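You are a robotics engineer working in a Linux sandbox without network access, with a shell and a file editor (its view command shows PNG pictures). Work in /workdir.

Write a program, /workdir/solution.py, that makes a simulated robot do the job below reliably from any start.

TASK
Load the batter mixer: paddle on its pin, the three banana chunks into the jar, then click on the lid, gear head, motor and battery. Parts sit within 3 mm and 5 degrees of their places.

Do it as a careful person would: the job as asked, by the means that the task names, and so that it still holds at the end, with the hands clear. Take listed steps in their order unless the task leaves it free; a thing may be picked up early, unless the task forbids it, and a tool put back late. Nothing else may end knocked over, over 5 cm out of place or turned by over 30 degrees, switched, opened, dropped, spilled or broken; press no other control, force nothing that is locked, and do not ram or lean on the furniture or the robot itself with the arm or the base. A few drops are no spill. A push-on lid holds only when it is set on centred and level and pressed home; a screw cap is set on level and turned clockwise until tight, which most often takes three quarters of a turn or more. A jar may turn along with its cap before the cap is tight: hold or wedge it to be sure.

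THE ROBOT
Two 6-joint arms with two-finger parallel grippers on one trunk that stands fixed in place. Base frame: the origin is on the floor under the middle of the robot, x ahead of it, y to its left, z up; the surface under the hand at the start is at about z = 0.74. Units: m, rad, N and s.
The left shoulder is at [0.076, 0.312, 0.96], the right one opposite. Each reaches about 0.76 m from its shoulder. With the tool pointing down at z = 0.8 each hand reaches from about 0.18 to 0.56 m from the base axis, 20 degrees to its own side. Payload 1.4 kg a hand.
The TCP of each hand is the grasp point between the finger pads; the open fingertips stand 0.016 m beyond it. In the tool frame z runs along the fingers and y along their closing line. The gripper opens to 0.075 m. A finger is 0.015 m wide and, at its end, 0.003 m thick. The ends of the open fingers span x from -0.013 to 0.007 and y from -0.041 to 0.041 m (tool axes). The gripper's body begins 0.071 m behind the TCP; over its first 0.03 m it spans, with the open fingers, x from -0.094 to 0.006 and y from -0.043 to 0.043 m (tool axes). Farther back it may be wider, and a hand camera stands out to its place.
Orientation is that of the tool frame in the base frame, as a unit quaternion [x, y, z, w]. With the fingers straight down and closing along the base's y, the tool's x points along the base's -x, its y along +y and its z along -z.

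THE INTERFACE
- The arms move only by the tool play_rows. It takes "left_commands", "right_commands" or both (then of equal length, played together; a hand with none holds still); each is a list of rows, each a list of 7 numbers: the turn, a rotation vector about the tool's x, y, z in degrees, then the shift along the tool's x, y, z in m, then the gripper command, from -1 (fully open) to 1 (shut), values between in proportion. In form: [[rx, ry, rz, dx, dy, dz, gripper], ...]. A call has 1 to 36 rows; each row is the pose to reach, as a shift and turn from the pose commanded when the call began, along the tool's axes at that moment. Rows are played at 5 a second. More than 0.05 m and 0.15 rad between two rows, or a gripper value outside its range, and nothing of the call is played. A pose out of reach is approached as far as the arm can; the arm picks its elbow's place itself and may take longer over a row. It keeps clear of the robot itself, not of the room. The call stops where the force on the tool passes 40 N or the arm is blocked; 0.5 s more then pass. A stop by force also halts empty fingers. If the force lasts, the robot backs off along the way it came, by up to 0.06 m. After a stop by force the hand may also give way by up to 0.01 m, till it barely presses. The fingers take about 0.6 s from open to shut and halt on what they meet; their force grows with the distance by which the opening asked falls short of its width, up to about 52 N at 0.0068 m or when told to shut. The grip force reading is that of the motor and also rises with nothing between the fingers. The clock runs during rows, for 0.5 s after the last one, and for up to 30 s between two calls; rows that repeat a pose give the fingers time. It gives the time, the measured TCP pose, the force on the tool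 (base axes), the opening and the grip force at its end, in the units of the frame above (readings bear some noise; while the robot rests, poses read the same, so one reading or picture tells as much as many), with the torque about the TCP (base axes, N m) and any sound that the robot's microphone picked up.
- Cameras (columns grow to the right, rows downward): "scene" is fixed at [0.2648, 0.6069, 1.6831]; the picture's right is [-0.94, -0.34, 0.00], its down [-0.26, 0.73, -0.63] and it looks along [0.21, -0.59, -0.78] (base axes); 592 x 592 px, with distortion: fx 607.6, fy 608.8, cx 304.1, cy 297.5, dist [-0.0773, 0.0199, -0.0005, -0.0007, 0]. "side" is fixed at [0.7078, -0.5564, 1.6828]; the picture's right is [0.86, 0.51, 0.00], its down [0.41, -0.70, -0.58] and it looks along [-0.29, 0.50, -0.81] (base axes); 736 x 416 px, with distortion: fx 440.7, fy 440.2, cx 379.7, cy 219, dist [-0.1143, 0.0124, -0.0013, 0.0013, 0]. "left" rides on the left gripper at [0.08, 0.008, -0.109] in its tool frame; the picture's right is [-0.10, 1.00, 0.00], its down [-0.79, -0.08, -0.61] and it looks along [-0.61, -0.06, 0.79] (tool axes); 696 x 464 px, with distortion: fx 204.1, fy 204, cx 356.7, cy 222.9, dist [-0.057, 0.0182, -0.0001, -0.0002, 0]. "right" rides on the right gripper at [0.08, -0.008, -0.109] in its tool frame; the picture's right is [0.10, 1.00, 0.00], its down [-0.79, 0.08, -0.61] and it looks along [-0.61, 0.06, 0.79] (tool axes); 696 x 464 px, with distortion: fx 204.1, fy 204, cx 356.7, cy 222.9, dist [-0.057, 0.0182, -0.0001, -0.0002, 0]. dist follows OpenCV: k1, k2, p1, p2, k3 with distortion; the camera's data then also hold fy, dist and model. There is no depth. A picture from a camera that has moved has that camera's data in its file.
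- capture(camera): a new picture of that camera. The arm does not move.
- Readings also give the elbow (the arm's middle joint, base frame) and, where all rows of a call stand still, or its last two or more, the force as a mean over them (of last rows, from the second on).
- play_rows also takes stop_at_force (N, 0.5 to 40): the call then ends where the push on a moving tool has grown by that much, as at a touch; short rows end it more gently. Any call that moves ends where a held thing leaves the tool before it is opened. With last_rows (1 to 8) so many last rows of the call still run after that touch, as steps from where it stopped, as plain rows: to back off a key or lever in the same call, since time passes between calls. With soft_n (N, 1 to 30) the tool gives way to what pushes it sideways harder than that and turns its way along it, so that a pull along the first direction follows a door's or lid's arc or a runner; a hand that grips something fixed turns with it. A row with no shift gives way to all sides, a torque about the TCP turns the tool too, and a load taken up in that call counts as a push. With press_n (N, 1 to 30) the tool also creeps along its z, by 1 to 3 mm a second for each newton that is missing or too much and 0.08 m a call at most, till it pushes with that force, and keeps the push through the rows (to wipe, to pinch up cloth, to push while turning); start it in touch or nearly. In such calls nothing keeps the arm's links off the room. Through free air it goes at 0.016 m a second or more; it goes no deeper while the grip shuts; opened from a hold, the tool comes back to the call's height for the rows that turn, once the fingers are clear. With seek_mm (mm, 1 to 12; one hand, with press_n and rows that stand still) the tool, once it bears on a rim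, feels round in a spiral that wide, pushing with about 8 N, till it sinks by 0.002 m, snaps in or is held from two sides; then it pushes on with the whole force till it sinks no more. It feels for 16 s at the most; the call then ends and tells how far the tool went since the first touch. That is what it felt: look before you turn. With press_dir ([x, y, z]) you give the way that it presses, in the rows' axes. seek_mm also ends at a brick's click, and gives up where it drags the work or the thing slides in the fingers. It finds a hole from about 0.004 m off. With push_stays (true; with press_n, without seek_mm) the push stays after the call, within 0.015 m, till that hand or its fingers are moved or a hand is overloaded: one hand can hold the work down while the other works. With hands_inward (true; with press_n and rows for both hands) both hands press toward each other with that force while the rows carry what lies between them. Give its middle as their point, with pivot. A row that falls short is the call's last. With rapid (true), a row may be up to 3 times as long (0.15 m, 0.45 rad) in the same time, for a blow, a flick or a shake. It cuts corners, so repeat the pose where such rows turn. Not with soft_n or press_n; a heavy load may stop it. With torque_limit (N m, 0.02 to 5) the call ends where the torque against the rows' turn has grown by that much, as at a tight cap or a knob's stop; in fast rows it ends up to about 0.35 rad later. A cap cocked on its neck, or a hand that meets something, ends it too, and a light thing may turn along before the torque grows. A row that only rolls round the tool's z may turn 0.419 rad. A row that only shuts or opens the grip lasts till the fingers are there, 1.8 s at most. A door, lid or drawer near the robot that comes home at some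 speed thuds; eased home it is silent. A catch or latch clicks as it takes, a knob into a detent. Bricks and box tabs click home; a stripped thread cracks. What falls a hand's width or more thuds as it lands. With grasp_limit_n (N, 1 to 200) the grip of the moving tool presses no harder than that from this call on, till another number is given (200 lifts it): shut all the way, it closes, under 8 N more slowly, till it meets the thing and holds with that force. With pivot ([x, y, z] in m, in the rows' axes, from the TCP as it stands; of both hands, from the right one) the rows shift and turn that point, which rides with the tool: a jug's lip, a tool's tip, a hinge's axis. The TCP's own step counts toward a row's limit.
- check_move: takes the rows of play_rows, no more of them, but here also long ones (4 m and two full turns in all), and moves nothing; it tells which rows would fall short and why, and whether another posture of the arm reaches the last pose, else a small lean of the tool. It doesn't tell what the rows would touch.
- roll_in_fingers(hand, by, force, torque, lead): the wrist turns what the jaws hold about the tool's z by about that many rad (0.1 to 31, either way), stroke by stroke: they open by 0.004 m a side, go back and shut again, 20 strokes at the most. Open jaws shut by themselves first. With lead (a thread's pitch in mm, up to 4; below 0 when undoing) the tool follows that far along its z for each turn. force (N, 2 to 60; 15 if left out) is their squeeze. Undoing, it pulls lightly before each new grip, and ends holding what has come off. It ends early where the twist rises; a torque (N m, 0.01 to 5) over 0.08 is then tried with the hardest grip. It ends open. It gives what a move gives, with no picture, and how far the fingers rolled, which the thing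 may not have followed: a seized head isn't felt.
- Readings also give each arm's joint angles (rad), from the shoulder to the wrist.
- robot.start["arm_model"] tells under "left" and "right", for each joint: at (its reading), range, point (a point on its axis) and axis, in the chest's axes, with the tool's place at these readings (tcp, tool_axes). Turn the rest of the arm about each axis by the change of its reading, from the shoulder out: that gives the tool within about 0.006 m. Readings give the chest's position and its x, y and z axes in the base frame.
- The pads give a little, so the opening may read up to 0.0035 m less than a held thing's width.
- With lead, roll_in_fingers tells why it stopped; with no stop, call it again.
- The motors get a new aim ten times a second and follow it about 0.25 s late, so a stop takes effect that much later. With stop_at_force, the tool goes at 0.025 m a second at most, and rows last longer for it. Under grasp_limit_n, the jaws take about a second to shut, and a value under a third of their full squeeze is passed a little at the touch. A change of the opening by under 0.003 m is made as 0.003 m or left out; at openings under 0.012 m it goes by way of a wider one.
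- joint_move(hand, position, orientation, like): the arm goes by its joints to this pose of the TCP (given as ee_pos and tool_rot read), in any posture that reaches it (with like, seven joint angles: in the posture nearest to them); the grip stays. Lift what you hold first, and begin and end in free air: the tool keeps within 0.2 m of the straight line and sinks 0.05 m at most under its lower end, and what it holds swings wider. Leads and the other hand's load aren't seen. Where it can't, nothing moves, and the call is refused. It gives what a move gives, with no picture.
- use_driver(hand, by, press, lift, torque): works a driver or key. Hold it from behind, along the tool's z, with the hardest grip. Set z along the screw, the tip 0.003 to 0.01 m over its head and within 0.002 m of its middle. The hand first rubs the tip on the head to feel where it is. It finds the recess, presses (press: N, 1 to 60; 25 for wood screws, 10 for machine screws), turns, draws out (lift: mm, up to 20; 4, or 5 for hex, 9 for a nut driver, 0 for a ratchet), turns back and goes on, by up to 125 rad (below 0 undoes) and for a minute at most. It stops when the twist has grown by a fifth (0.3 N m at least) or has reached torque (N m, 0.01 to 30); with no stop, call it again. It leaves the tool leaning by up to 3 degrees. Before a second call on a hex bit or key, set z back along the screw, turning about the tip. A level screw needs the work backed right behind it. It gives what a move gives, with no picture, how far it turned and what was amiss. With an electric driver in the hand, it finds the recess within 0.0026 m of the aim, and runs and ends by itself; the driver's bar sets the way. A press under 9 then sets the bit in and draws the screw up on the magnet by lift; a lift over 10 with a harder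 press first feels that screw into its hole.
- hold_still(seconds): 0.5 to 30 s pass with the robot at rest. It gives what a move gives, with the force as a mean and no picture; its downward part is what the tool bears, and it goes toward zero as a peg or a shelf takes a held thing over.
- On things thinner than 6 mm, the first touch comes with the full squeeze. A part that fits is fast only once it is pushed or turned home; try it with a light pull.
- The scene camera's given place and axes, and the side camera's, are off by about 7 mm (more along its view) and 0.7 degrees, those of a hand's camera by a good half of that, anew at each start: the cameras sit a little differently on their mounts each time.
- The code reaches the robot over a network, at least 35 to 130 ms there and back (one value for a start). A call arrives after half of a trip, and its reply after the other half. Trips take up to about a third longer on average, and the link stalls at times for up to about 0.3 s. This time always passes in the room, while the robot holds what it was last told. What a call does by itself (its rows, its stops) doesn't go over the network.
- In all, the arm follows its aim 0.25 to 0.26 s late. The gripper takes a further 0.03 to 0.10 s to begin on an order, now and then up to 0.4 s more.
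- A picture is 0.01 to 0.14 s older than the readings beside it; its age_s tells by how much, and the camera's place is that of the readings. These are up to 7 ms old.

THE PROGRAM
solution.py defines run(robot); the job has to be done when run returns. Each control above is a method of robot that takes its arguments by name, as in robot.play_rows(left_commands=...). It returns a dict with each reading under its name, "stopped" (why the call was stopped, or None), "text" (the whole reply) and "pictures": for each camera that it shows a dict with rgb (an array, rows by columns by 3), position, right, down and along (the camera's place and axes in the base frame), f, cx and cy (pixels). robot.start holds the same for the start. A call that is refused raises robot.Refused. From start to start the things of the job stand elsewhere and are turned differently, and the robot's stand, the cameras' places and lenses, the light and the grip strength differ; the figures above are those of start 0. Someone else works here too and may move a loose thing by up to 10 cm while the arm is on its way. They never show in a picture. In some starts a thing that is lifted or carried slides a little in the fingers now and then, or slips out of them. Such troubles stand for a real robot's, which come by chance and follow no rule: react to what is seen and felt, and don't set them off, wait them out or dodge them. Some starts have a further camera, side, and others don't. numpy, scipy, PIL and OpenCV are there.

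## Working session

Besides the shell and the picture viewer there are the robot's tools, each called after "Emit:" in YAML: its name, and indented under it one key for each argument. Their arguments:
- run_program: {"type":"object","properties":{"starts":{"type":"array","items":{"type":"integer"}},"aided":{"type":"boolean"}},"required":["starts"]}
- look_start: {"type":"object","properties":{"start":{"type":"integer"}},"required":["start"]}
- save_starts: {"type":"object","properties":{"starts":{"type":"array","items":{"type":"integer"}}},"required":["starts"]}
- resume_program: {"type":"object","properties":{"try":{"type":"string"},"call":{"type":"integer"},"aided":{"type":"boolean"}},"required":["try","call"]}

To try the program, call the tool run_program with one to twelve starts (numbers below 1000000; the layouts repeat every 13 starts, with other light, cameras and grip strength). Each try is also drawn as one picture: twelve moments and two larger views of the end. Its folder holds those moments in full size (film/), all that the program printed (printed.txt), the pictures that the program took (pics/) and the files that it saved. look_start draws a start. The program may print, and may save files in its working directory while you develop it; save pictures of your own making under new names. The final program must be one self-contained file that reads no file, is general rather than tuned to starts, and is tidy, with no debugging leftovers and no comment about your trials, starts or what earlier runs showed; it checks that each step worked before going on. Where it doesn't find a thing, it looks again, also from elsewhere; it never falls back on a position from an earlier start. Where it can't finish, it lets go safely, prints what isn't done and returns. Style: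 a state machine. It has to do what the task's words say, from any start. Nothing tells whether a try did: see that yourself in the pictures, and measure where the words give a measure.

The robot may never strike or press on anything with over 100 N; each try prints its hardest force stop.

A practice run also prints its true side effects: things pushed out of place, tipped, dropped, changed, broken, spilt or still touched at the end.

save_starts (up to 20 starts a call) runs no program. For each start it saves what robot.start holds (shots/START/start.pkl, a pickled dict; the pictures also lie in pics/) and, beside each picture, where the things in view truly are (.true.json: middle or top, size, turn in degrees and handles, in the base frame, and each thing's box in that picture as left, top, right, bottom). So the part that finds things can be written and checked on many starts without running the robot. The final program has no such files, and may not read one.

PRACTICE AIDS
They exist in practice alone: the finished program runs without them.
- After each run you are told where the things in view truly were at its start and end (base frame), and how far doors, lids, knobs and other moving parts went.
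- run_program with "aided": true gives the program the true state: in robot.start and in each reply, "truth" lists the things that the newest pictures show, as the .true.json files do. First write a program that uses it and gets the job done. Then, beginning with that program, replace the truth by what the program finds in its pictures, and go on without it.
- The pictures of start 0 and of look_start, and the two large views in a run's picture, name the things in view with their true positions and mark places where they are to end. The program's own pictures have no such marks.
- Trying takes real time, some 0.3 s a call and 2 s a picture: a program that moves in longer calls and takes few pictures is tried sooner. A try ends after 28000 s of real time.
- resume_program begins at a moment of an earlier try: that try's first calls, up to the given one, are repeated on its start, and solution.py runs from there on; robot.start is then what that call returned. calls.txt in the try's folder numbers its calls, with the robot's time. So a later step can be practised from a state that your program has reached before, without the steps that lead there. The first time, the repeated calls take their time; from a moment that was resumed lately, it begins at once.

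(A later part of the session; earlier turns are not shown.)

```bash
cd /workdir; cat src/p6_task.py
```

```text
# ---------------------------------------------------------------- the job

STEPS = (PADDLE, CHUNK, CHUNK, CHUNK, LID, GEAR, MOTOR, BATTERY)
SEARCH_ORDER = (JAR, LID, MOTOR, BATTERY, GEAR, SAUCER, PADDLE, CHUNK)
LOOKOUTS = ((30, 0.36, 0.96, 32), (-22, 0.36, 0.96, 30), (5, 0.45, 0.95, 25), (0, 0.27, 1.0, 0), (45, 0.27, 1.0, 5),
            (-40, 0.27, 1.0, 5))
NEAR, FARTHEST = 0.33, 0.72
PRESSES, HELD_PRESS = (6, 11, 16, 20, 24, 28, 33), 14
JAR_INSIDE = np.array([(x, y, 42 * MM) for x, y in square(46 * MM, 3 * MM) if np.hypot(x, y) < 46 * MM])
ALLOWANCES = (0, 0, 1.3, -1.3, 2.5, -2.5)
MOST_SETBACKS, MOST_APPROACHES = 8, 16


class Job:
    """A state machine: each state is a method that returns the next one, or None at the end."""

    def __init__(self, robot):
        self.body = Body(robot)
        self.scene, self.arms = self.body.scene, self.body.arms
        self.arm = self.arms["left"]
        self.steps, self.drops, self.fallen, self.phantoms, self.tried = list(STEPS), [], set(), [], {}
        self.thing = self.pick = self.origin = self.home = self.handle = None
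        self.setbacks = self.approaches = self.misses = self.regrips = self.unproven = 0
        self.jar_shifted = False

    def run(self):
        state = self.survey
        while state:
            try:
                state = state()
            except (Setback, ValueError) as setback:
                print(f"Setback: {setback}")
                self.setbacks += 1
                if state == self.give_up:
                    return
                state = self.recover if self.setbacks <= MOST_SETBACKS else self.give_up

    # ------------------------------------------------------------ getting about

    @property
    def helper(self):
        return self.arms[OTHER[self.arm.side]]

    def travel(self, arm, goal):
        if abs(goal - arm.joints).max() > 2 * DEG:
            path = Room(self.scene, arm.side, arm.width).route(arm.joints, goal)
            if path is None:
                raise Setback(f"no free way for the {arm.side} arm")
            arm.follow(path, 0.5 if arm.weight else 0.8)

    def travel_to(self, arm, T):
        goal = solve_joints(arm.side, T)
        if np.isnan(goal).any():
            raise Setback(f"out of the {arm.side} arm's reach")
        self.travel(arm, goal)

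    def park(self, *arms):
        for arm in arms:
            self.travel(arm, PARKED[arm.side])

    def back_off(self):
        self.arm.go(stand_off(self.arm.pose()), pace=0.4)

    def get_clear(self):
        """Draw the hand out of where it is: straight up with a load, else backward and up."""
        arm, T = self.arm, self.arm.pose()
        room = Room(self.scene, arm.side, arm.width)
        way = UP * 60 * MM if self.holds() else (stand_off(T) - T)[:3, 3]
        paths = [straight(arm.side, T, shifted(T, share * way)) for share in (0, 0.4, 0.7, 1, 1.4, 1.8)]
        paths = [path for path in paths if path is not None]
        if paths:
            arm.follow(max(paths, key=lambda path: min(room.slack(path[-1]), 12 * MM)), 0.2)

    # ------------------------------------------------------------ finding things

    @property
    def jar(self):
        return self.scene.one(JAR)

    def loose(self, *kinds):
        return [thing for thing in self.scene.things() if thing.parent is None and thing.kind in kinds]

    def missing(self):
        wanted = self.steps + [JAR]
        return [kind for kind in SEARCH_ORDER if len(self.scene.things(kind)) < wanted.count(kind)]

    def both_pictures(self):
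        return [self.body.picture(arm.side) for arm in (self.arm, self.helper)]

    def look(self, side, but=None):
        """Take a picture, place the camera by the things at rest in it, and follow up those that have been moved."""
        picture = self.body.picture(side)
        eye = picture.frame.pose()[:3, 3]
        for thing in self.loose(*SEARCH_ORDER):
            distance = np.linalg.norm(thing.middle() - eye)
            if thing is not but and distance < SIGHT and self.scene.refit(picture, thing) == 0 and distance < NEAR:
                self.scene.find_again([picture], thing)
        return picture

    def may_lie(self, kind):
        """A test of the places where a kind of thing is to be looked for."""
        board, saucer = self.scene.board, self.scene.one(SAUCER)

        def allowed(grid):
            if kind is CHUNK and saucer and kind not in self.fallen:
                free = within(saucer.middle(), 70 * MM)(grid)
            elif board is None:
                free = grid[..., 0] < FARTHEST
            else:
                free = (grid - board[:2, 3]) @ board[:2, 0] < BOARD_SIZE[0] + 25 * MM
            for phantom in self.phantoms:
                free = free & ~(within(phantom.middle(), 25 * MM)(grid) & (phantom.kind is kind))
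            return free

        return allowed

    def dismiss(self, thing):
        """Give a sighting up; after a faint one, the thing is looked for elsewhere first."""
        self.scene.remove(thing)
        if thing.best_fit < PLAIN_SIGHT:
            self.phantoms.append(thing)

    def gather(self, pictures, kinds):
        """Look in pictures for what is missing of some kinds."""
        for kind in kinds:
            while kind in self.missing() or (kind is SAUCER and CHUNK in self.missing() and not self.scene.one(SAUCER)):
                thing = self.scene.find(pictures, kind, self.may_lie(kind), kind in self.fallen)
                if thing is None:
                    break
                for picture in pictures:
                    self.scene.refit(picture, thing)

    def search(self, kinds):
        """Look from one place after another till nothing of some kinds is missing."""
        for view in (None, *LOOKOUTS):
            for side, arm in self.arms.items():
                if not set(kinds) & set(self.missing()):
                    return
                goal = PARKED[side] if view is None else lookout(side, *view)
                self.park(self.arms[OTHER[side]])
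                if Room(self.scene, side, OPENING).slack(goal) > 10 * MM:
                    self.travel(arm, goal)
                    self.gather([self.look(side)], SEARCH_ORDER)

    # ------------------------------------------------------------ checks

    def holds(self):
        return bool(self.thing) and self.thing.parent is self.arm.tool and self.arm.grips()

    def check_hold(self, picture, doubt=1.0):
        """Measure how the thing lies in the fingers, where it may have slid or swung. Returns whether it shows."""
        scene, thing, T = self.scene, self.thing, self.arm.pose()
        if not self.holds():
            raise Setback(f"the {thing.kind.name} has left the fingers")
        saved, start, fits = scene.save(), thing.local, []
        for swing, spread in ((0, doubt), (0, 4), (15, 3), (-15, 3), (30, 3), (-30, 3), (50, 4), (-50, 4)):
            thing.local = pose(ry(swing * DEG)) @ start
            shift, tilt = spread * np.array([1.5, 0.3, 1.5]) * MM, spread * np.array([1, 2, 1]) * DEG
            scene.loosen(thing, shift, tilt, T[:3, 3], T[:3, :3])
            favour = 0.55 if swing else 0.85 if fits else 1
            fits.append(((scene.refit(picture, thing, TRACKED) or 0) * favour, scene.save()))
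            scene.restore(saved)
            if max(quality for quality, _ in fits) > (0.5 if len(fits) > 1 else 0.7):
                break
        quality, best = max(fits, key=lambda each: each[0])
        if quality:
            scene.restore(best)
        return quality > 0

    def check_jar(self, pictures):
        """Make sure of the jar's place. Returns how far it is from where it was thought to be."""
        if self.jar is None:
            raise Setback("no jar in sight")
        before = self.jar.pose()
        self.scene.loosen(self.jar, [1.5 * MM, 1.5 * MM, 0], 0)
        best = max([self.scene.refit(picture, self.jar, TRACKED) or 0 for picture in pictures])
        if best < JAR.enough and not self.scene.find_again(pictures, self.jar) and not best:
            raise Setback("the jar is not where it was")
        return np.linalg.norm((self.jar.pose() - before)[:3, 3])

    def measure(self, doubt=0.3):
        """Both cameras measure the held thing against the jar. Returns how far the jar has moved."""
        pictures = self.both_pictures()
        seen = self.check_hold(pictures[0], doubt)
        moved, T = self.check_jar(pictures), self.arm.pose()
        self.scene.loosen(self.thing, [1.2 * MM, 0, 1.2 * MM], [0, 1.5 * DEG, 0], T[:3, 3], T[:3, :3])
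        if not (self.scene.refit(pictures[1], self.thing, TRACKED) or seen):
            raise Setback(f"the {self.thing.kind.name} does not show between the fingers")
        return moved

    def jar_contents(self, picture):
        """The brightness with which the inside of the jar shows, point by point."""
        pixels = picture.project(apply(inverse(picture.frame.pose()) @ self.jar.pose(), JAR_INSIDE))
        yellow = picture.sample(picture.smooth, pixels[None])[0, :, :2].mean(axis=1)
        return np.log(yellow + 6) * picture.contains(pixels)

    def seat(self):
        return self.jar.pose() @ pose(p=UP * self.thing.kind.seat)

    def offset(self):
        """How far the thing's foot is beside and above its seat, and its tilt."""
        T = inverse(self.seat()) @ self.thing.pose()
        return np.hypot(*T[:2, 3]), T[2, 3], angle_between(T[:3, 2], UP)

    def check_seat(self, height, doubt):
        """Look for the released part at about some height over its seat. Returns whether it shows."""
        thing, pictures = self.thing, self.both_pictures()
        self.check_jar(pictures)
        thing.local = pose(turn_between(thing.local[:3, 2], UP) @ thing.local[:3, :3], apply(self.seat(), UP * height))
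        self.scene.loosen(thing, [2 * MM, 2 * MM, doubt], [2 * DEG, 2 * DEG, 6 * DEG])
        return any([self.scene.refit(picture, thing, TRACKED) for picture in pictures])

    # ------------------------------------------------------------ handling

    def tool_for(self, foot):
        """The tool pose that stands the held thing along the jar's axis, with its foot at a point."""
        T = self.thing.pose()
        return pose(turn_between(T[:3, 2], self.jar.pose()[:3, 2]) @ T[:3, :3], foot) @ inverse(self.thing.local)

    def hover(self, gap):
        """The tool pose with the held thing a gap short of entering, from which it comes to its seat level."""
        side, seat = self.arm.side, self.seat()[:3, 3]
        q = sunk(side, self.arm.line(self.tool_for(seat))[-1], seat, UP * self.thing.kind.travel)
        q[1] += gap / jacobian(side, q, seat)[2, 1]
        return forward(side, q)

    def reach_for(self, thing):
        """Bring the open fingers round a thing, looking to see that they are."""
        scene, arm = self.scene, self.arm
        for _ in range(3):
            arm.go(thing.pose() @ self.pick.grasp, tolerance=1 * MM)
            scene.loosen(thing, [1.5 * MM, 1.5 * MM, 0], 0.3 * DEG, thing.middle())
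            if not scene.refit(self.body.picture(arm.side), thing, GLIMPSED):
                raise Setback(f"the {thing.kind.name} is not between the fingers")
            if np.linalg.norm((thing.pose() @ self.pick.grasp - arm.pose())[:3, 3]) < 2.5 * MM:
                break

    def close_on(self, thing):
        """Shut the fingers on a thing, which lines its axis up between them."""
        arm, width = self.arm, 2 * thing.kind.grip_radius
        if thing.kind is CHUNK:
            arm.pinch(width - 0.6 * MM)
        else:
            arm.set_opening(0)
        if not (arm.grips() and -7 * MM < arm.width - width < 9 * MM):
            arm.set_opening(self.pick.opening)
            raise Setback(f"the fingers missed the {thing.kind.name}")
        self.scene.attach(thing, arm.tool)
        axis = thing.local[:3, 2]
        crossing = thing.local[:3, 3] - axis * (thing.local[:3, 3] @ axis)
        if arm.width < width + 1 * MM:
            between_pads = pose(turn_between(axis, axis * [1, 0, 1]), crossing * [1, 0, 1])
            thing.local = between_pads @ shifted(thing.local, -crossing)

    def let_go(self, opening):
        self.arm.weight = 0
        self.scene.attach(self.thing, None)
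        self.arm.set_opening(opening)

    def set_down(self):
        """Set the held thing down on a free place, or else where it was taken from."""
        arm, thing = self.arm, self.thing
        goal = Planner(self.scene, thing).stage_pose(arm.side) if self.jar else None
        place = self.origin if goal is None else goal @ thing.local
        self.travel_to(arm, lifted(place @ inverse(thing.local), lift_height(thing.kind)))
        self.check_hold(self.look(arm.side))
        self.lower_to(place)

    def lower_to(self, place):
        """Bring the held thing gently down on a place close by, and leave it there."""
        arm, thing, T = self.arm, self.thing, self.thing.pose()
        goal = pose(turn_between(T[:3, 2], place[:3, 2]) @ T[:3, :3], place[:3, 3]) @ inverse(thing.local)
        skin = apply(place, thing.kind.shape.skin)
        foot = np.append(skin[:, :2].mean(axis=0), skin[:, 2].min())
        arm.go(lifted(goal, 8 * MM), foot + UP * 8 * MM, 1.5 * MM)
        down = sunk(arm.side, arm.joints, thing.middle(), -UP * 11 * MM)
        arm.glide(down, 6)
        arm.weight = 0
        arm.push(down, thing.middle(), [0.5, 0.5])
        self.let_go(OPENING)
        self.back_off()

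    def move_mixer(self, place):
        """Carry the mixer by its topmost part to a place close by, and look where it has come to stand."""
        self.thing = self.jar
        self.reach_for(self.jar)
        self.jar_shifted = True
        self.close_on(self.jar)
        self.arm.weight = JAR.weight
        self.arm.go(lifted(self.arm.pose(), 10 * MM))
        self.lower_to(place)
        self.check_jar([self.body.picture(self.arm.side)])

    def next_step(self):
        self.steps.pop(0)
        self.thing, self.tried = None, {}
        self.setbacks = self.approaches = self.regrips = self.body.clicks = 0
        return self.choose

    # ------------------------------------------------------------ states

    def survey(self):
        for side, arm in self.arms.items():
            arm.hold_here()
            arm.follow([PARKED[side]])
        pictures = [self.body.picture(side) for side in SIDES]
        for side, picture in zip(SIDES, pictures):
            self.scene.align_camera(picture, side)
        self.gather(pictures, [JAR, SAUCER])
        self.scene.find_board(pictures)
        self.gather(pictures, SEARCH_ORDER)
        self.search(SEARCH_ORDER)
        return self.choose

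    def choose(self):
        if not self.steps:
            return self.finish
        kind = self.steps[0]
        if not (self.jar and self.loose(kind)):
            self.search([JAR, kind])
        if not (self.jar and self.loose(kind)):
            if self.jar and kind is CHUNK and self.unproven:
                print("A chunk that went down over the jar lies nowhere outside it.")
                self.unproven -= 1
                return self.next_step()
            self.fallen.add(kind)
            self.phantoms = []
            raise Setback(f"no {kind.name if self.jar else 'jar'} in sight")
        self.thing = min(self.loose(kind), key=lambda thing: thing.middle()[0])
        return self.approach

    def approach(self):
        scene, thing, kind = self.scene, self.thing, self.thing.kind
        self.approaches += 1
        failed = [T for setbacks, T in self.tried.items() if setbacks < self.setbacks]
        self.pick = Planner(scene, thing).pick(unlike=failed)
        if self.handle and not self.jar_shifted and (self.pick is None or self.pick.cost > CRAMPED):
            return self.make_room
        if self.pick is None or self.approaches > MOST_APPROACHES:
            self.dismiss(thing)
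            raise Setback(f"no way to take up the {kind.name}")
        arm = self.arm = self.arms[self.pick.side]
        goal = self.tried[self.setbacks] = thing.pose() @ self.pick.grasp
        middle, axis = thing.middle(), thing.pose()[:3, 2]
        self.park(self.helper)
        arm.set_opening(self.pick.opening)
        self.travel_to(arm, stand_off(goal))
        picture = self.look(arm.side, thing)
        self.thing = scene.find_again([picture], thing, kind in self.fallen)
        if self.thing is None and self.setbacks > 2 and scene.refit(picture, thing, TRACKED):
            self.thing = thing
        if self.thing is None:
            self.dismiss(thing)
            raise Setback(f"the {kind.name} is not where it was")
        if (np.linalg.norm(self.thing.middle() - middle) > 12 * MM
                or angle_between(self.thing.pose()[:3, 2], axis) > 12 * DEG
                or np.linalg.norm((arm.pose() - stand_off(goal))[:3, 3]) > 18 * MM):
            return self.approach
        pick = Planner(scene, self.thing).pick(arm.side, goal)
        if pick is None or pick.cost > self.pick.cost + 1:
            return self.approach
        self.pick = pick
        return self.grasp

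    def make_room(self):
        """Shift the mixer a little where it bars the way to the next part, and back again if it went too far."""
        shift = jar_shift(self.scene, self.thing, CRAMPED)
        if shift is None:
            self.handle = None
            return self.approach
        self.pick, self.arm = self.handle, self.arms[self.handle.side]
        self.park(self.helper)
        self.arm.set_opening(OPENING)
        self.travel_to(self.arm, stand_off(self.jar.pose() @ self.pick.grasp))
        self.check_jar([self.look(self.arm.side)])
        start = self.jar.pose()
        for _ in range(2):
            self.move_mixer(shifted(start, shift))
            if np.linalg.norm((self.jar.pose() - start)[:2, 3]) < JAR_SHIFT + 7 * MM:
                break
        return self.choose

    def grasp(self):
        scene, arm, thing, kind = self.scene, self.arm, self.thing, self.thing.kind
        self.reach_for(thing)
        self.origin = thing.pose()
        if kind is PADDLE and self.origin[2, 2] > 0.9 and not scene.one(PEG):
            scene.add(Thing(PEG, self.origin))
        self.close_on(thing)
        arm.weight = kind.weight
        arm.go(lifted(arm.pose(), lift_height(kind)))
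        self.check_hold(self.body.picture(arm.side))
        return self.carry

    def carry(self):
        if self.thing.kind is CHUNK:
            return self.drop
        goal = None if self.pick.staged else Planner(self.scene, self.thing).seat_pose(self.arm.side)
        if goal is None:
            return self.stage
        self.travel_to(self.arm, lifted(goal, clear_height(self.thing.kind)))
        return self.align

    def stage(self):
        self.set_down()
        self.fallen.add(self.thing.kind)
        return self.approach

    def drop(self):
        scene, arm, chunk = self.scene, self.arm, self.thing
        goal = drop_pose(scene, arm.side, chunk, self.drops)
        if goal is None:
            return self.stage
        place = inverse(self.jar.pose()) @ goal @ chunk.local
        self.travel_to(arm, lifted(goal, 65 * MM))
        pictures = self.both_pictures()
        self.check_hold(pictures[0])
        if self.check_jar(pictures) > 10 * MM:
            return self.drop
        before, goal = self.jar_contents(pictures[1]), self.jar.pose() @ place @ inverse(chunk.local)
        arm.go(lifted(goal, 35 * MM), tolerance=1.5 * MM)
        arm.go(goal, tolerance=1.5 * MM)
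        if not self.holds():
            raise Setback("the chunk has left the fingers")
        self.drops.append(apply(inverse(self.jar.pose()), chunk.middle()))
        self.let_go(2 * CHUNK.grip_radius + 8 * MM)
        scene.remove(chunk)
        arm.go(lifted(goal, 65 * MM))
        change = self.jar_contents(self.body.picture(self.helper.side)) - before
        if np.mean(abs(change - np.median(change)) > 0.1) > 0.05:
            return self.next_step()
        self.fallen.add(CHUNK)
        self.unproven += 1
        return self.choose

    def align(self):
        scene, arm, kind = self.scene, self.arm, self.thing.kind
        pictures = self.both_pictures()
        self.check_hold(pictures[0])
        if self.check_jar(pictures) > 15 * MM or self.offset()[2] > 12 * DEG:
            self.park(self.helper)
            return self.carry
        entry = apply(self.seat(), UP * kind.travel)
        postures = [arm.line(self.tool_for(foot))[-1] for foot in (entry, self.seat()[:3, 3])] + [arm.joints]
        view = vantage(scene, self.helper.side, entry, postures, entry - pictures[0].frame.pose()[:3, 3],
                       26 if kind is PADDLE else 14)
        if view is not None:
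            self.helper.set_opening(OPENING)
            self.travel(self.helper, view)
        foot = apply(self.seat(), UP * (clear_height(kind) - 5 * MM))
        arm.go(self.tool_for(foot), foot, 1.5 * MM)
        self.misses = 0
        return self.aim

    def aim(self):
        """Hold the thing just over its seat; after a miss, a little nearer or farther than it looks right."""
        arm = self.arm
        allowance = rz(bearing(arm.side, self.jar.middle()))[:, 0] * ALLOWANCES[self.misses] * MM
        for attempt in range(8):
            goal = shifted(self.hover(HOVER + (3 * MM if attempt == 0 else 0)), allowance)
            wanted, T = goal @ self.thing.local, self.thing.pose()
            way_down, miss = jacobian(arm.side, arm.joints, T[:3, 3])[:3, 1], (T - wanted)[:3, 3]
            miss -= way_down * miss[2] / way_down[2]
            if attempt > 1 and np.linalg.norm(miss) < 0.8 * MM and angle_between(T[:3, 2], wanted[:3, 2]) < 1.5 * DEG:
                break
            arm.go(goal, wanted[:3, 3], 0.5 * MM if attempt else 1 * MM)
            if self.measure() > 15 * MM:
                raise Setback("the jar has been moved")
        return self.insert

    def insert(self):
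        arm, kind = self.arm, self.thing.kind
        self.body.clicks, height, halts = 0, self.offset()[1], 0
        for _ in range(9):
            if height < kind.travel - 3 * MM or halts == 3:
                break
            arm.nudge(np.eye(6)[1] * 0.55 * DEG)
            before, height = height, self.offset()[1]
            halts = halts + 1 if before - height < 0.5 * MM and height < kind.travel + 2 * MM else 0
        if height > kind.travel - 2 * MM and kind is not BATTERY:
            self.misses += 1
            if self.misses == len(ALLOWANCES):
                raise Setback(f"the {kind.name} does not find its way in")
            arm.glide(arm.joints - np.eye(6)[1] * 0.8 * DEG, 3)
            return self.aim
        self.home = sunk(arm.side, arm.joints, self.thing.pose()[:3, 3], -UP * height)
        arm.glide(self.home, 2 + int(abs(height) / (2.5 * MM)))
        arm.push(self.home, self.seat()[:3, 3], [1, 1])
        self.measure()
        aside, height, _ = self.offset()
        if aside > (2.3 * MM if height > kind.travel - 3 * MM else 4 * MM):
            raise Setback(f"the {kind.name} did not go in")
        return self.press

    def press(self):
        arm, kind, point = self.arm, self.thing.kind, self.seat()[:3, 3]
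        for force in (3,) if kind is PADDLE else PRESSES:
            arm.push(self.home, point, [force - 2, force, force, force, min(force, HELD_PRESS), min(force, HELD_PRESS)])
            if self.body.clicks:
                break
        arm.weight = 0
        arm.push(self.home, point, min(force, HELD_PRESS) * np.array([0.7, 0.4, 0.2, 0.1, 0.04, 0.04]))
        if self.body.clicks:
            return self.release
        self.measure(1)
        if kind is PADDLE and self.offset()[1] < kind.travel / 2:
            return self.release
        if kind is not PADDLE and self.regrips < 2 and self.offset()[1] < kind.travel:
            return self.regrip
        arm.weight, self.regrips = kind.weight, 0
        raise Setback(f"the {kind.name} did not go home")

    def regrip(self):
        """Let a part that has not clicked, or has slipped, settle on its seat, and take hold of it anew."""
        thing, kind, grasp = self.thing, self.thing.kind, inverse(self.thing.local)
        self.regrips += 1
        self.let_go(kind.opening)
        if not self.check_seat(0 if kind is PADDLE else kind.travel / 2, 4 * MM):
            self.scene.remove(thing)
            self.fallen.add(kind)
            raise Setback(f"the {kind.name} does not lie on its seat")
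        T = thing.pose()
        self.arm.go(pose(turn_between(T[:3, 2], UP) @ T[:3, :3], T[:3, 3]) @ grasp, tolerance=0.7 * MM)
        self.close_on(thing)
        self.measure(1)
        self.misses = 0
        return self.insert

    def release(self):
        if self.body.clicks:
            self.handle = self.pick._replace(grasp=inverse(self.jar.pose()) @ self.tool_for(self.seat()[:3, 3]))
        self.let_go(self.thing.kind.opening)
        self.back_off()
        return self.inspect

    def inspect(self):
        """A part is home if it has clicked, or if it has no catch and shows in its place."""
        thing, seen = self.thing, self.check_seat(0, 2 * MM)
        if not (self.body.clicks or (seen and np.hypot(*self.offset()[:2]) < 6 * MM)):
            raise Setback(f"the {thing.kind.name} does not sit in its place")
        self.scene.join(thing)
        self.next_step()
        self.park(self.helper, self.arm)
        return self.choose

    def recover(self):
        """Get clear of whatever went wrong, and look everything over again."""
        scene, arm, thing = self.scene, self.arm, self.thing
        if scene.board is None:
            return self.survey
        if self.setbacks > 1:
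            self.fallen.update(self.steps[:1])
        known = thing in scene.things()
        aside = self.offset()[0] if known and self.jar and thing is not self.jar else np.inf
        clicked = self.body.clicks and aside < 6 * MM
        if known and thing.parent is arm.tool:
            if clicked or thing is self.jar:
                self.let_go(OPENING)
            elif not self.holds():
                if aside < 12 * MM and thing.kind is not CHUNK:
                    return self.regrip
                self.unproven += thing.kind is CHUNK and aside < JAR.shape.radius + 30 * MM
                self.fallen.add(thing.kind)
                scene.remove(thing)
                arm.weight = 0
        self.get_clear()
        self.park(self.helper, arm)
        if clicked:
            return self.inspect
        pictures = self.both_pictures()
        for each in self.loose(*SEARCH_ORDER):
            fits = [scene.refit(picture, each) for picture in pictures
                    if np.linalg.norm(each.middle() - picture.frame.pose()[:3, 3]) < SIGHT]
            if 0 in fits and not any(fits) and not scene.find_again(pictures, each):
                scene.remove(each)
        self.gather(pictures, SEARCH_ORDER)
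        self.search(SEARCH_ORDER)
        if not self.holds():
            return self.choose
        self.check_hold(self.body.picture(arm.side))
        return self.stage if self.setbacks % 3 == 0 or not self.jar else self.carry

    def finish(self):
        self.park(self.helper, self.arm)
        self.check_jar(self.both_pictures())
        print("The mixer is loaded and put together.")

    def give_up(self):
        print("Not done: " + (", ".join(kind.name for kind in self.steps) or "the last look at the mixer"))
        self.get_clear()
        if self.holds():
            self.set_down()
        self.park(self.helper, self.arm)


def run(robot):
    Job(robot).run()
```

```bash
cd /workdir; cat src/p5_plan.py
```

```text
# ---------------------------------------------------------------- planning

OTHER = {"left": "right", "right": "left"}
SPINS = np.array([pose(rz(angle)) for angle in np.arange(36) * 10 * DEG])
HAND_CORNERS = {side: np.vstack([PALM.corners, CUFF.corners, CAMERA_CASE[side].corners]) for side in SIDES}
DETOURS = np.pad([(-0.15, 0, 0), (-0.3, 0.1, 0.1), (-0.3, 0.3, 0), (-0.55, 0.25, 0.2), (-0.6, 0.6, -0.1),
                  (-0.9, 0.6, 0.2), (0, -0.3, 0.3), (0, -0.6, 0.6)], ((0, 0), (1, 2)))
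ROOMY_LOW, ROOMY_HIGH = np.array([[-1.3, -1.43, 0.52, -1.43, 0.44, -1.96], [1.3, 1.95, 2.85, 1.43, 2.7, 1.96]])
LEAFLET_FOOT, LEAFLET_LEAN, LEAFLET_HALF_WIDTH = 0.135, 0.35, 0.36
LEAST_REACH = 0.22
STAGING_COST, ROLLING_COST, CRAMPED = 2.0, 0.3, 9.0
HOVER, ABOVE, JAR_SHIFT = 4 * MM, 30 * MM, 38 * MM
STAGING_SPOTS = [(x, y, z) for x, z in ((-0.19, TABLE_TOP - BOARD_TOP), (-0.05, 0)) for y in np.arange(-4, 5) * 0.085]

Pick = namedtuple("Pick", "cost side grasp opening staged")


def lookout(side, inward, reach, height, tilt):
    """Joint angles with the hand swung in toward the robot's middle and leaning forward, both by degrees."""
    heading = SIDES[side] * inward * DEG
    place = shoulder(side) * [1, 1, 0] + [reach * np.cos(heading), reach * np.sin(heading), height]
    return solve_joints(side, pose(leaning(heading, tilt * DEG), place))


PARKED = {side: lookout(side, 0, 0.33, 0.97, 32) for side in SIDES}


def strain(q):
    """How awkward postures are; without end where they leave no room for corrections."""
    roomy = ((q > ROOMY_LOW) & (q < ROOMY_HIGH)).all(axis=-1)
    cost = (3 * np.maximum(abs(q[..., 0]) - 0.8, 0) ** 2 + 10 * np.maximum(1.0 - q[..., 2], 0) ** 2
            + 2 * np.maximum(q[..., 2] - 2.3, 0) ** 2 + 0.6 * (q[..., 4] - np.pi / 2) ** 2 + 0.15 * q[..., 5] ** 2)
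    return np.where(roomy, cost, np.inf)


def crowding(slack):
    cost = 0.4 * np.maximum(1 - slack / (5 * MM), 0) ** 2 + np.maximum(-slack / MM, 0)
    return np.where(slack > -7 * MM, cost, np.inf)


class Room:
    """What one arm has to keep clear of, at some opening and perhaps with a thing in hand."""

    def __init__(self, scene, side, width, skip=(), others=None, close=()):
        self.side, self.width, self.board = side, width, inverse(scene.board)
        tool = scene.tools[side]
        things = [thing for thing in scene.things() if thing not in skip]
        held = [apply(thing.local, thing.shape.skin) for thing in things if thing.parent is tool]
        self.load = held[0] if held else np.zeros((0, 3))
        self.things = [(thing.shape, inverse(thing.pose()), apply(thing.pose(), thing.shape.skin), thing.middle(),
                        0 if thing.kind is SAUCER or thing in close else 5 * MM)
                       for thing in things if thing.parent is not tool]
        other = scene.tools[OTHER[side]]
        others = [other.true_joints()] if others is None else others
        self.blocks = [(block, inverse(T), apply(T, block.middle))
                       for q in others for block, T in arm_blocks(other.side, q, OPENING)]
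        self.leaflet = max([LEAFLET_FOOT] + [apply(self.board, each[2])[:, 0].max() for each in self.things])
        fingers = [apply(place, block.corners) for block, place in gripper_blocks(width)[:4]]
        self.tips = np.vstack(fingers + [HAND_CORNERS[side]])

    def floor_slack(self, points, margins):
        local = apply(self.board, points)
        before = self.leaflet + LEAFLET_LEAN * local[..., 2] - local[..., 0] + 10 * MM
        beside = np.maximum(abs(local[..., 1]) - LEAFLET_HALF_WIDTH, 0)
        gaps = [points[..., 2] - TABLE_TOP, BOARD.distance(local), before + beside, PLINTH.distance(points)]
        return (np.min(gaps, axis=0) - margins).min(axis=-1)

    def rough_slack(self, tools):
        """Room between the hand and the table, board or leaflet, for many tool poses at once."""
        points = np.einsum("nij,kj->nki", tools[:, :3, :3], self.tips) + tools[:, None, :3, 3]
        return self.floor_slack(points, 0.04 * np.linalg.norm(self.tips, axis=1))

    def slack(self, q):
        """Room to spare round the arm, beyond a margin that grows with the distance from the fingers."""
        T, blocks = forward(self.side, q), arm_blocks(self.side, q, self.width)
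        points = np.vstack([apply(place, block.points) for block, place in blocks] + [apply(T, self.load)])
        margins = np.minimum(0.04 * np.linalg.norm(points - T[:3, 3], axis=1), 15 * MM)
        reach = np.hypot(*(T[:3, 3] - shoulder(self.side))[:2])
        slack = min(self.floor_slack(points, margins), reach - LEAST_REACH, 40 * MM)
        for shape, back, skin, middle, berth in self.things:
            near = np.linalg.norm(points - middle, axis=1) < 0.08 + max(shape.height / 2, 0.05)
            if near.any():
                gaps = [block.distance(apply(inverse(place), skin)).min() - margin * MM
                        for (block, place), margin in zip(blocks, (0, 1, 0, 1, 3, 4, 4))]
                gaps.append((shape.distance(apply(back, points[near])) - margins[near]).min())
                slack = min(slack, min(gaps) - berth)
        for block, back, middle in self.blocks:
            near = np.linalg.norm(points - middle, axis=1) < block.span + 0.07
            if near.any():
                slack = min(slack, block.distance(apply(back, points[near])).min() - 25 * MM)
        return slack

    def rough_cost(self, ways, extra=0.0):
        """For rows of tool poses, what it costs to reach all of a row, leaving the things aside."""
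        cost = np.zeros(ways.shape[:-3]) + extra
        for stage in range(ways.shape[-3]):
            left = np.isfinite(cost)
            cost[left] += strain(solve_joints(self.side, ways[left, stage])) / ways.shape[-3]
        left = np.isfinite(cost)
        cost[left] += crowding(self.rough_slack(ways[left, 0]))
        return cost

    def choose(self, ways, extra=0.0, checks=(), tries=150):
        """Of rows of tool poses, the cheapest whose poses are all clear: (cost, index), or (inf, None).

        The checks give further costs for a row's index, and are asked only where it matters.
        """
        rough, best = self.rough_cost(ways, extra), (np.inf, None)
        for i in np.argsort(rough)[:tries]:
            if rough[i] >= best[0]:
                break
            cost = rough[i]
            for q in solve_joints(self.side, ways[i]):
                if cost < best[0]:
                    cost += 0.5 * crowding(self.slack(q))
            for check in checks:
                if cost < best[0]:
                    cost += check(i)
            best = min(best, (cost, i), key=lambda each: each[0])
        return best

    def toll(self, start, T):
        """Nothing if there is a free way from some joint angles to a tool pose, else without end."""
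        return 0 if self.route(start, solve_joints(self.side, T)) else np.inf

    def route(self, start, goal):
        """Joint waypoints to a goal that keep clear of everything, or None."""
        return self.route_with(18 * MM, start, goal) or self.route_with(8 * MM, start, goal)

    def route_with(self, berth, start, goal):
        ends = [(forward(self.side, q)[:3, 3], min(self.slack(q), berth) - 2 * MM) for q in (start, goal)]

        def clear(a, b):
            points = np.linspace(a, b, int(2.5 * steps_between(self.side, a, b)) + 2)[1:]
            for q in points[np.argsort(np.arange(len(points)) % 4)]:
                place = forward(self.side, q)[:3, 3]
                if self.slack(q) < min(berth, *(slack + 0.1 * np.linalg.norm(place - end) for end, slack in ends)):
                    return False
            return True

        def detours(q, moves):
            points = np.clip(q + moves, JOINT_LOW + 0.1, JOINT_HIGH - 0.1)
            return [q] + [point for point in points if clear(q, point)]

        if clear(start, goal):
            return [goal]
        shuffle = np.random.default_rng(0).normal
        varied = [DETOURS * shuffle(1, 0.3, DETOURS.shape) + shuffle(0, 0.2, DETOURS.shape) for _ in range(4)]
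        for moves in (DETOURS, *varied):
            pairs = sorted(itertools.product(detours(start, moves), detours(goal, moves)),
                           key=lambda pair: abs(pair[0] - start).sum() + abs(pair[1] - goal).sum())
            for a, b in pairs[1:]:
                if clear(a, b):
                    return [a, b, goal]
        return None


def access(scene, side, tools):
    """A check of tool poses by their index: whether the arm can get there as things stand now."""
    room, start = Room(scene, side, scene.widths[side]), scene.tools[side].true_joints()
    return lambda i: room.toll(start, tools[i])


def stand_off(tools):
    """Where the hand looks from before it reaches for a thing."""
    return shifted(tools, 22 * MM * UP - 55 * MM * tools[..., :3, 2])


def lift_height(kind):
    return 50 * MM if kind is PADDLE else 35 * MM


def picking(tools, kind):
    """For tool poses at a thing, all the poses that the hand goes through to take it up."""
    before = stand_off(tools)
    return np.stack([tools, (tools + before) / 2, before, lifted(tools, lift_height(kind))], axis=-3)


def clear_height(kind):
    """How far over its seat a part is well clear of the jar and of what is on it."""
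    return JAR.shape.height - kind.seat + ABOVE / 2 if kind is PADDLE else kind.travel + ABOVE


def seating(tools, kind):
    return np.stack([tools, lifted(tools, clear_height(kind))], axis=-3)


def grasps(kind):
    """Tool poses in a thing's frame, closing across its axis, each with how little it is liked."""
    options = [(pose(leaning(0, lean * DEG), UP * height) @ pose(p=-UP * short * MM),
                0.15 * rank + 0.06 * short + 0.15 * ((abs(lean) - 40) / 30) ** 2)
               for lean in range(-75, 151, 5)
               for rank, height in enumerate(kind.grip_heights) for short in (0, 5, 10)]
    return np.array([grasp for grasp, _ in options]), np.array([cost for _, cost in options])


def turns_from(T, tools):
    """The angles by which tool poses are turned from one pose."""
    return np.arccos(np.clip((np.einsum("nij,ij->n", tools[:, :3, :3], T[:3, :3]) - 1) / 2, -1, 1))


def fit_to_press(grasp, leeway):
    """Whether the tool leans so that it can press the thing home and its camera can watch."""
    return abs(np.arctan2(-grasp[2, 0], -grasp[2, 2]) - 47.5 * DEG) < 27.5 * DEG + leeway and abs(grasp[2, 1]) < 0.1


class Planner:
    """Finds how to hold a thing so that it can be fitted, if need be after setting it down another way."""

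    def __init__(self, scene, thing):
        self.scene, self.thing, self.kind = scene, thing, thing.kind
        self.grasps, self.liking = grasps(self.kind)
        self.rooms = {side: Room(scene, side, self.kind.opening, [thing], [PARKED[OTHER[side]]], scene.things(JAR))
                      for side in SIDES}
        self.seat = scene.one(JAR).pose() @ pose(p=UP * self.kind.seat)
        self.fitting = {side: np.array([self.fitting_cost(side, grasp) for grasp in self.grasps]) for side in SIDES}
        self.stages = None

    def fitting_cost(self, side, grasp):
        if self.kind is CHUNK:
            return 0.0 if np.isfinite(self.rooms[side].rough_cost(self.over_jar(side)[:, None])).any() else np.inf
        if not fit_to_press(grasp, 1 * DEG):
            return np.inf
        return 2 * self.rooms[side].choose(seating(self.seat @ SPINS @ grasp, self.kind), tries=3)[0]

    def over_jar(self, side):
        place = apply(self.seat, UP * (JAR.shape.height + 50 * MM))
        return np.array([pose(leaning(bearing(side, place), tilt * DEG), place) for tilt in (30, 50, 65)])

    def staging_places(self):
        """Free poses on the board or before it, each with what it costs to go on from there."""
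        if self.stages is None:
            lying = [rz(angle) @ ry(90 * DEG) @ rz(90 * DEG) for angle in np.arange(12) * 30 * DEG]
            turns = lying * (self.kind is not LID) + [np.eye(3)] * (self.kind is not PADDLE)
            others = [thing for thing in self.scene.things() if thing is not self.thing]
            spots = [spot for spot in apply(self.scene.board, STAGING_SPOTS)
                     if all(np.hypot(*(spot - other.middle())[:2]) > other.shape.radius + 0.08 for other in others)]
            skin, height = self.kind.shape.skin, self.kind.shape.height
            places = np.array([pose(R, spot - R[:, 2] * height / 2 * [1, 1, 0] - UP * (skin @ R[2]).min())
                               for spot in spots for R in turns])
            onward = np.full(len(places), np.inf)
            for side in SIDES:
                total = self.liking + self.fitting[side]
                for i in np.argsort(total)[:min(12, np.isfinite(total).sum())]:
                    onward = np.minimum(onward, total[i] + self.staging_costs(side, places, self.grasps[i]).min(axis=1))
            onward += ROLLING_COST * (places[:, 2, 2] < 0.5)
            self.stages = places[np.isfinite(onward)], onward[np.isfinite(onward)]
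        return self.stages

    def staging_costs(self, side, places, grasp):
        return self.rooms[side].rough_cost(picking(places[:, None] @ SPINS @ grasp, self.kind)[:, :, ::2])

    def holds(self):
        """Tool poses round the thing as it rests, with each one's grasp and how far it is off square."""
        T = self.thing.pose()
        lying = abs(T[2, 2]) < 0.5
        if lying:
            T = T @ pose(rz(np.arctan2(T[2, 1], T[2, 0])))
        tools = (T @ SPINS @ self.grasps[:, None]).reshape(-1, 4, 4)
        grasp = np.repeat(np.arange(len(self.grasps)), len(SPINS))
        keep = (tools[:, 2, 2] < -0.2) & (abs(tools[:, 2, 1]) < 0.55)
        skews = np.repeat([0, -10, 10, -20, 20, -27, 27] if lying else [0], keep.sum())
        tools, grasp = np.resize(tools[keep], (len(skews), 4, 4)), np.resize(grasp[keep], len(skews))
        for skew in set(skews):
            tools[skews == skew, :3, :3] = rz(skew * DEG) @ tools[skews == skew, :3, :3]
        return tools, grasp, abs(skews)

    def pick(self, hand=None, like=None, unlike=()):
        """The cheapest way to take the thing up, or None.

        If given, it is with that hand and turned much like one tool pose, and rather unlike some others.
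        """
        (tools, grasp, skews), options = self.holds(), []
        if hand:
            alike = turns_from(like, tools) < 13 * DEG
            tools, grasp, skews = tools[alike], grasp[alike], skews[alike]
        ways, dislike = picking(tools, self.kind), self.liking[grasp]
        for T in unlike:
            if np.linalg.norm(T[:3, 3] - self.thing.middle()) < 50 * MM:
                dislike = dislike + np.maximum(1 - turns_from(T, tools) / (35 * DEG), 0)
        for staged, side in itertools.product((False, True), [hand] if hand else SIDES):
            if staged and (any(each.cost < STAGING_COST for each in options) or not len(self.staging_places()[0])):
                break
            opening = OPENING if staged and self.kind.grip_radius > 20 * MM else self.kind.opening
            room = Room(self.scene, side, opening, others=[PARKED[OTHER[side]]], close=[self.thing])
            checks = [] if hand else [lambda i: room.toll(PARKED[side], ways[i, 2])]
            if staged:
                (places, onward), known = self.staging_places(), {}

                def later(i):
                    if grasp[i] not in known:
                        setting_down = self.staging_costs(side, places, self.grasps[grasp[i]]).min(axis=1)
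                        known[grasp[i]] = (setting_down + onward).min()
                    return known[grasp[i]] - onward.min()

                costs = STAGING_COST + onward.min() + dislike + 0.04 * skews
                cost, index = room.choose(ways, costs, [later, *checks], 1500)
            else:
                costs = np.where(skews, np.inf, dislike + self.fitting[side][grasp])
                cost, index = room.choose(ways, costs, checks, 600)
            if index is not None:
                options.append(Pick(cost, side, inverse(self.thing.pose()) @ tools[index], opening, staged))
        return min(options, key=lambda each: each.cost, default=None)

    def seat_pose(self, side):
        """The pose of the tool with the held thing on its seat, or None if this hold will not do."""
        grasp = inverse(self.thing.local)
        ways = seating(self.seat @ SPINS @ grasp, self.kind)
        cost, index = self.rooms[side].choose(ways, checks=[access(self.scene, side, ways[:, -1])])
        return ways[index, 0] if cost < 6 and fit_to_press(grasp, 10 * DEG) else None

    def stage_pose(self, side):
        """The pose of the tool with the held thing set down for a better grasp, or None."""
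        places, onward = self.staging_places()
        if not len(places):
            return None
        places = places[:, None] @ SPINS
        lowest = (places[..., 2, :3] @ self.kind.shape.skin.T).min(axis=2)
        places, rise = places.reshape(-1, 4, 4), (lowest[:, :1] - lowest).ravel()
        ways = picking(lifted(places, rise[:, None]) @ inverse(self.thing.local), self.kind)
        costs = np.repeat(onward, len(SPINS)) + rise / (10 * MM)
        index = self.rooms[side].choose(ways, costs, [access(self.scene, side, ways[:, -1])])[1]
        return None if index is None else ways[index, 0]


def jar_shift(scene, thing, cost):
    """A small shift of the jar on the board that makes a thing much cheaper to take up, or None."""
    jar = scene.one(JAR)
    start, away, best = jar.local, unit((jar.middle() - thing.middle()) * [1, 1, 0]), None
    for angle in (0, 30, -30, 60, -60, 90, -90):
        shift = rz(angle * DEG) @ away * JAR_SHIFT
        jar.local = shifted(start, shift)
        gaps = [np.hypot(*(jar.middle() - other.middle())[:2]) - other.shape.radius
                for other in scene.things() if other is not jar]
        if scene.over_board(jar.middle()) > 42 * MM and min(gaps) > JAR.shape.radius + 15 * MM:
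            pick = Planner(scene, thing).pick()
            if pick and pick.cost < min(cost, CRAMPED):
                cost, best = pick.cost, shift
    jar.local = start
    return best


def drop_pose(scene, side, chunk, taken):
    """A low tool pose from which a chunk falls into the jar away from the paddle and from earlier chunks."""
    jar, room = scene.one(JAR).pose(), Room(scene, side, 2 * CHUNK.grip_radius + 6 * MM, close=scene.things(JAR))
    in_hand, heading = apply(chunk.local, UP * CHUNK.shape.height / 2), bearing(side, jar[:3, 3])
    tools, costs = [], []
    for around, depth, swing, tilt in itertools.product(range(0, 360, 20), (30, 20, 10, 0), (-30, 0, 30),
                                                        range(15, 70, 10)):
        spot = rz(around * DEG) @ [29 * MM, 0, JAR.shape.height - depth * MM]
        R = leaning(heading + swing * DEG, tilt * DEG)
        tools.append(pose(R, apply(jar, spot) - R @ in_hand))
        overlap = sum(max(0, 1 - np.hypot(*(spot - each)[:2]) / (40 * MM)) for each in taken)
        costs.append(0.025 * (30 - depth) + 3 * overlap)
    tools = np.array(tools)
    ways = np.stack([lifted(tools, height * MM) for height in (0, 20, 65)], axis=1)
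    index = room.choose(ways, np.array(costs), [access(scene, side, ways[:, -1])], 500)[1]
    return None if index is None else tools[index]


def vantage(scene, side, target, others, across, best_dip):
    """Joint angles from which a hand's camera sees a place from near by, clear of some postures of the other arm.

    It looks as nearly as it can at right angles to the direction `across`, and down by `best_dip` degrees.
    """
    room, mount = Room(scene, side, OPENING, others=others), inverse(camera_mount(side))
    screens = [(block, inverse(T)) for block, T in arm_blocks(OTHER[side], others[0], 50 * MM)]
    ring = target + 20 * MM * SPINS[::6, :3, 0]
    cameras, costs = [], []
    for heading, dip, distance, aside in itertools.product(np.arange(-130, 131, 10) * DEG, (14, 26, 40),
                                                           (0.16, 0.19, 0.22, 0.26, 0.31), (-32, -16, 0, 16, 32)):
        sight = rz(heading) @ ry(dip * DEG)[:, 0]
        R = rz(heading + aside * DEG) @ ry((70 + dip) * DEG) @ rz(90 * DEG)
        cameras.append(pose(R, target - sight * distance))
        skew = max(abs(np.cross(unit(across * [1, 1, 0]), rz(heading)[:, 0])[2]), 0.1)
        costs.append(8 * distance / skew + 0.012 * abs(dip - best_dip) + 0.003 * abs(aside))

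    def hidden(i):
        eye = cameras[i][:3, 3]
        return 2 * np.any([block.hides(apply(back, ring), apply(back, eye)) for block, back in screens], axis=0).mean()

    tools = np.array(cameras) @ mount
    index = room.choose(tools[:, None], np.array(costs), [hidden, access(scene, side, tools)], 600)[1]
    return None if index is None else solve_joints(side, tools[index])
```

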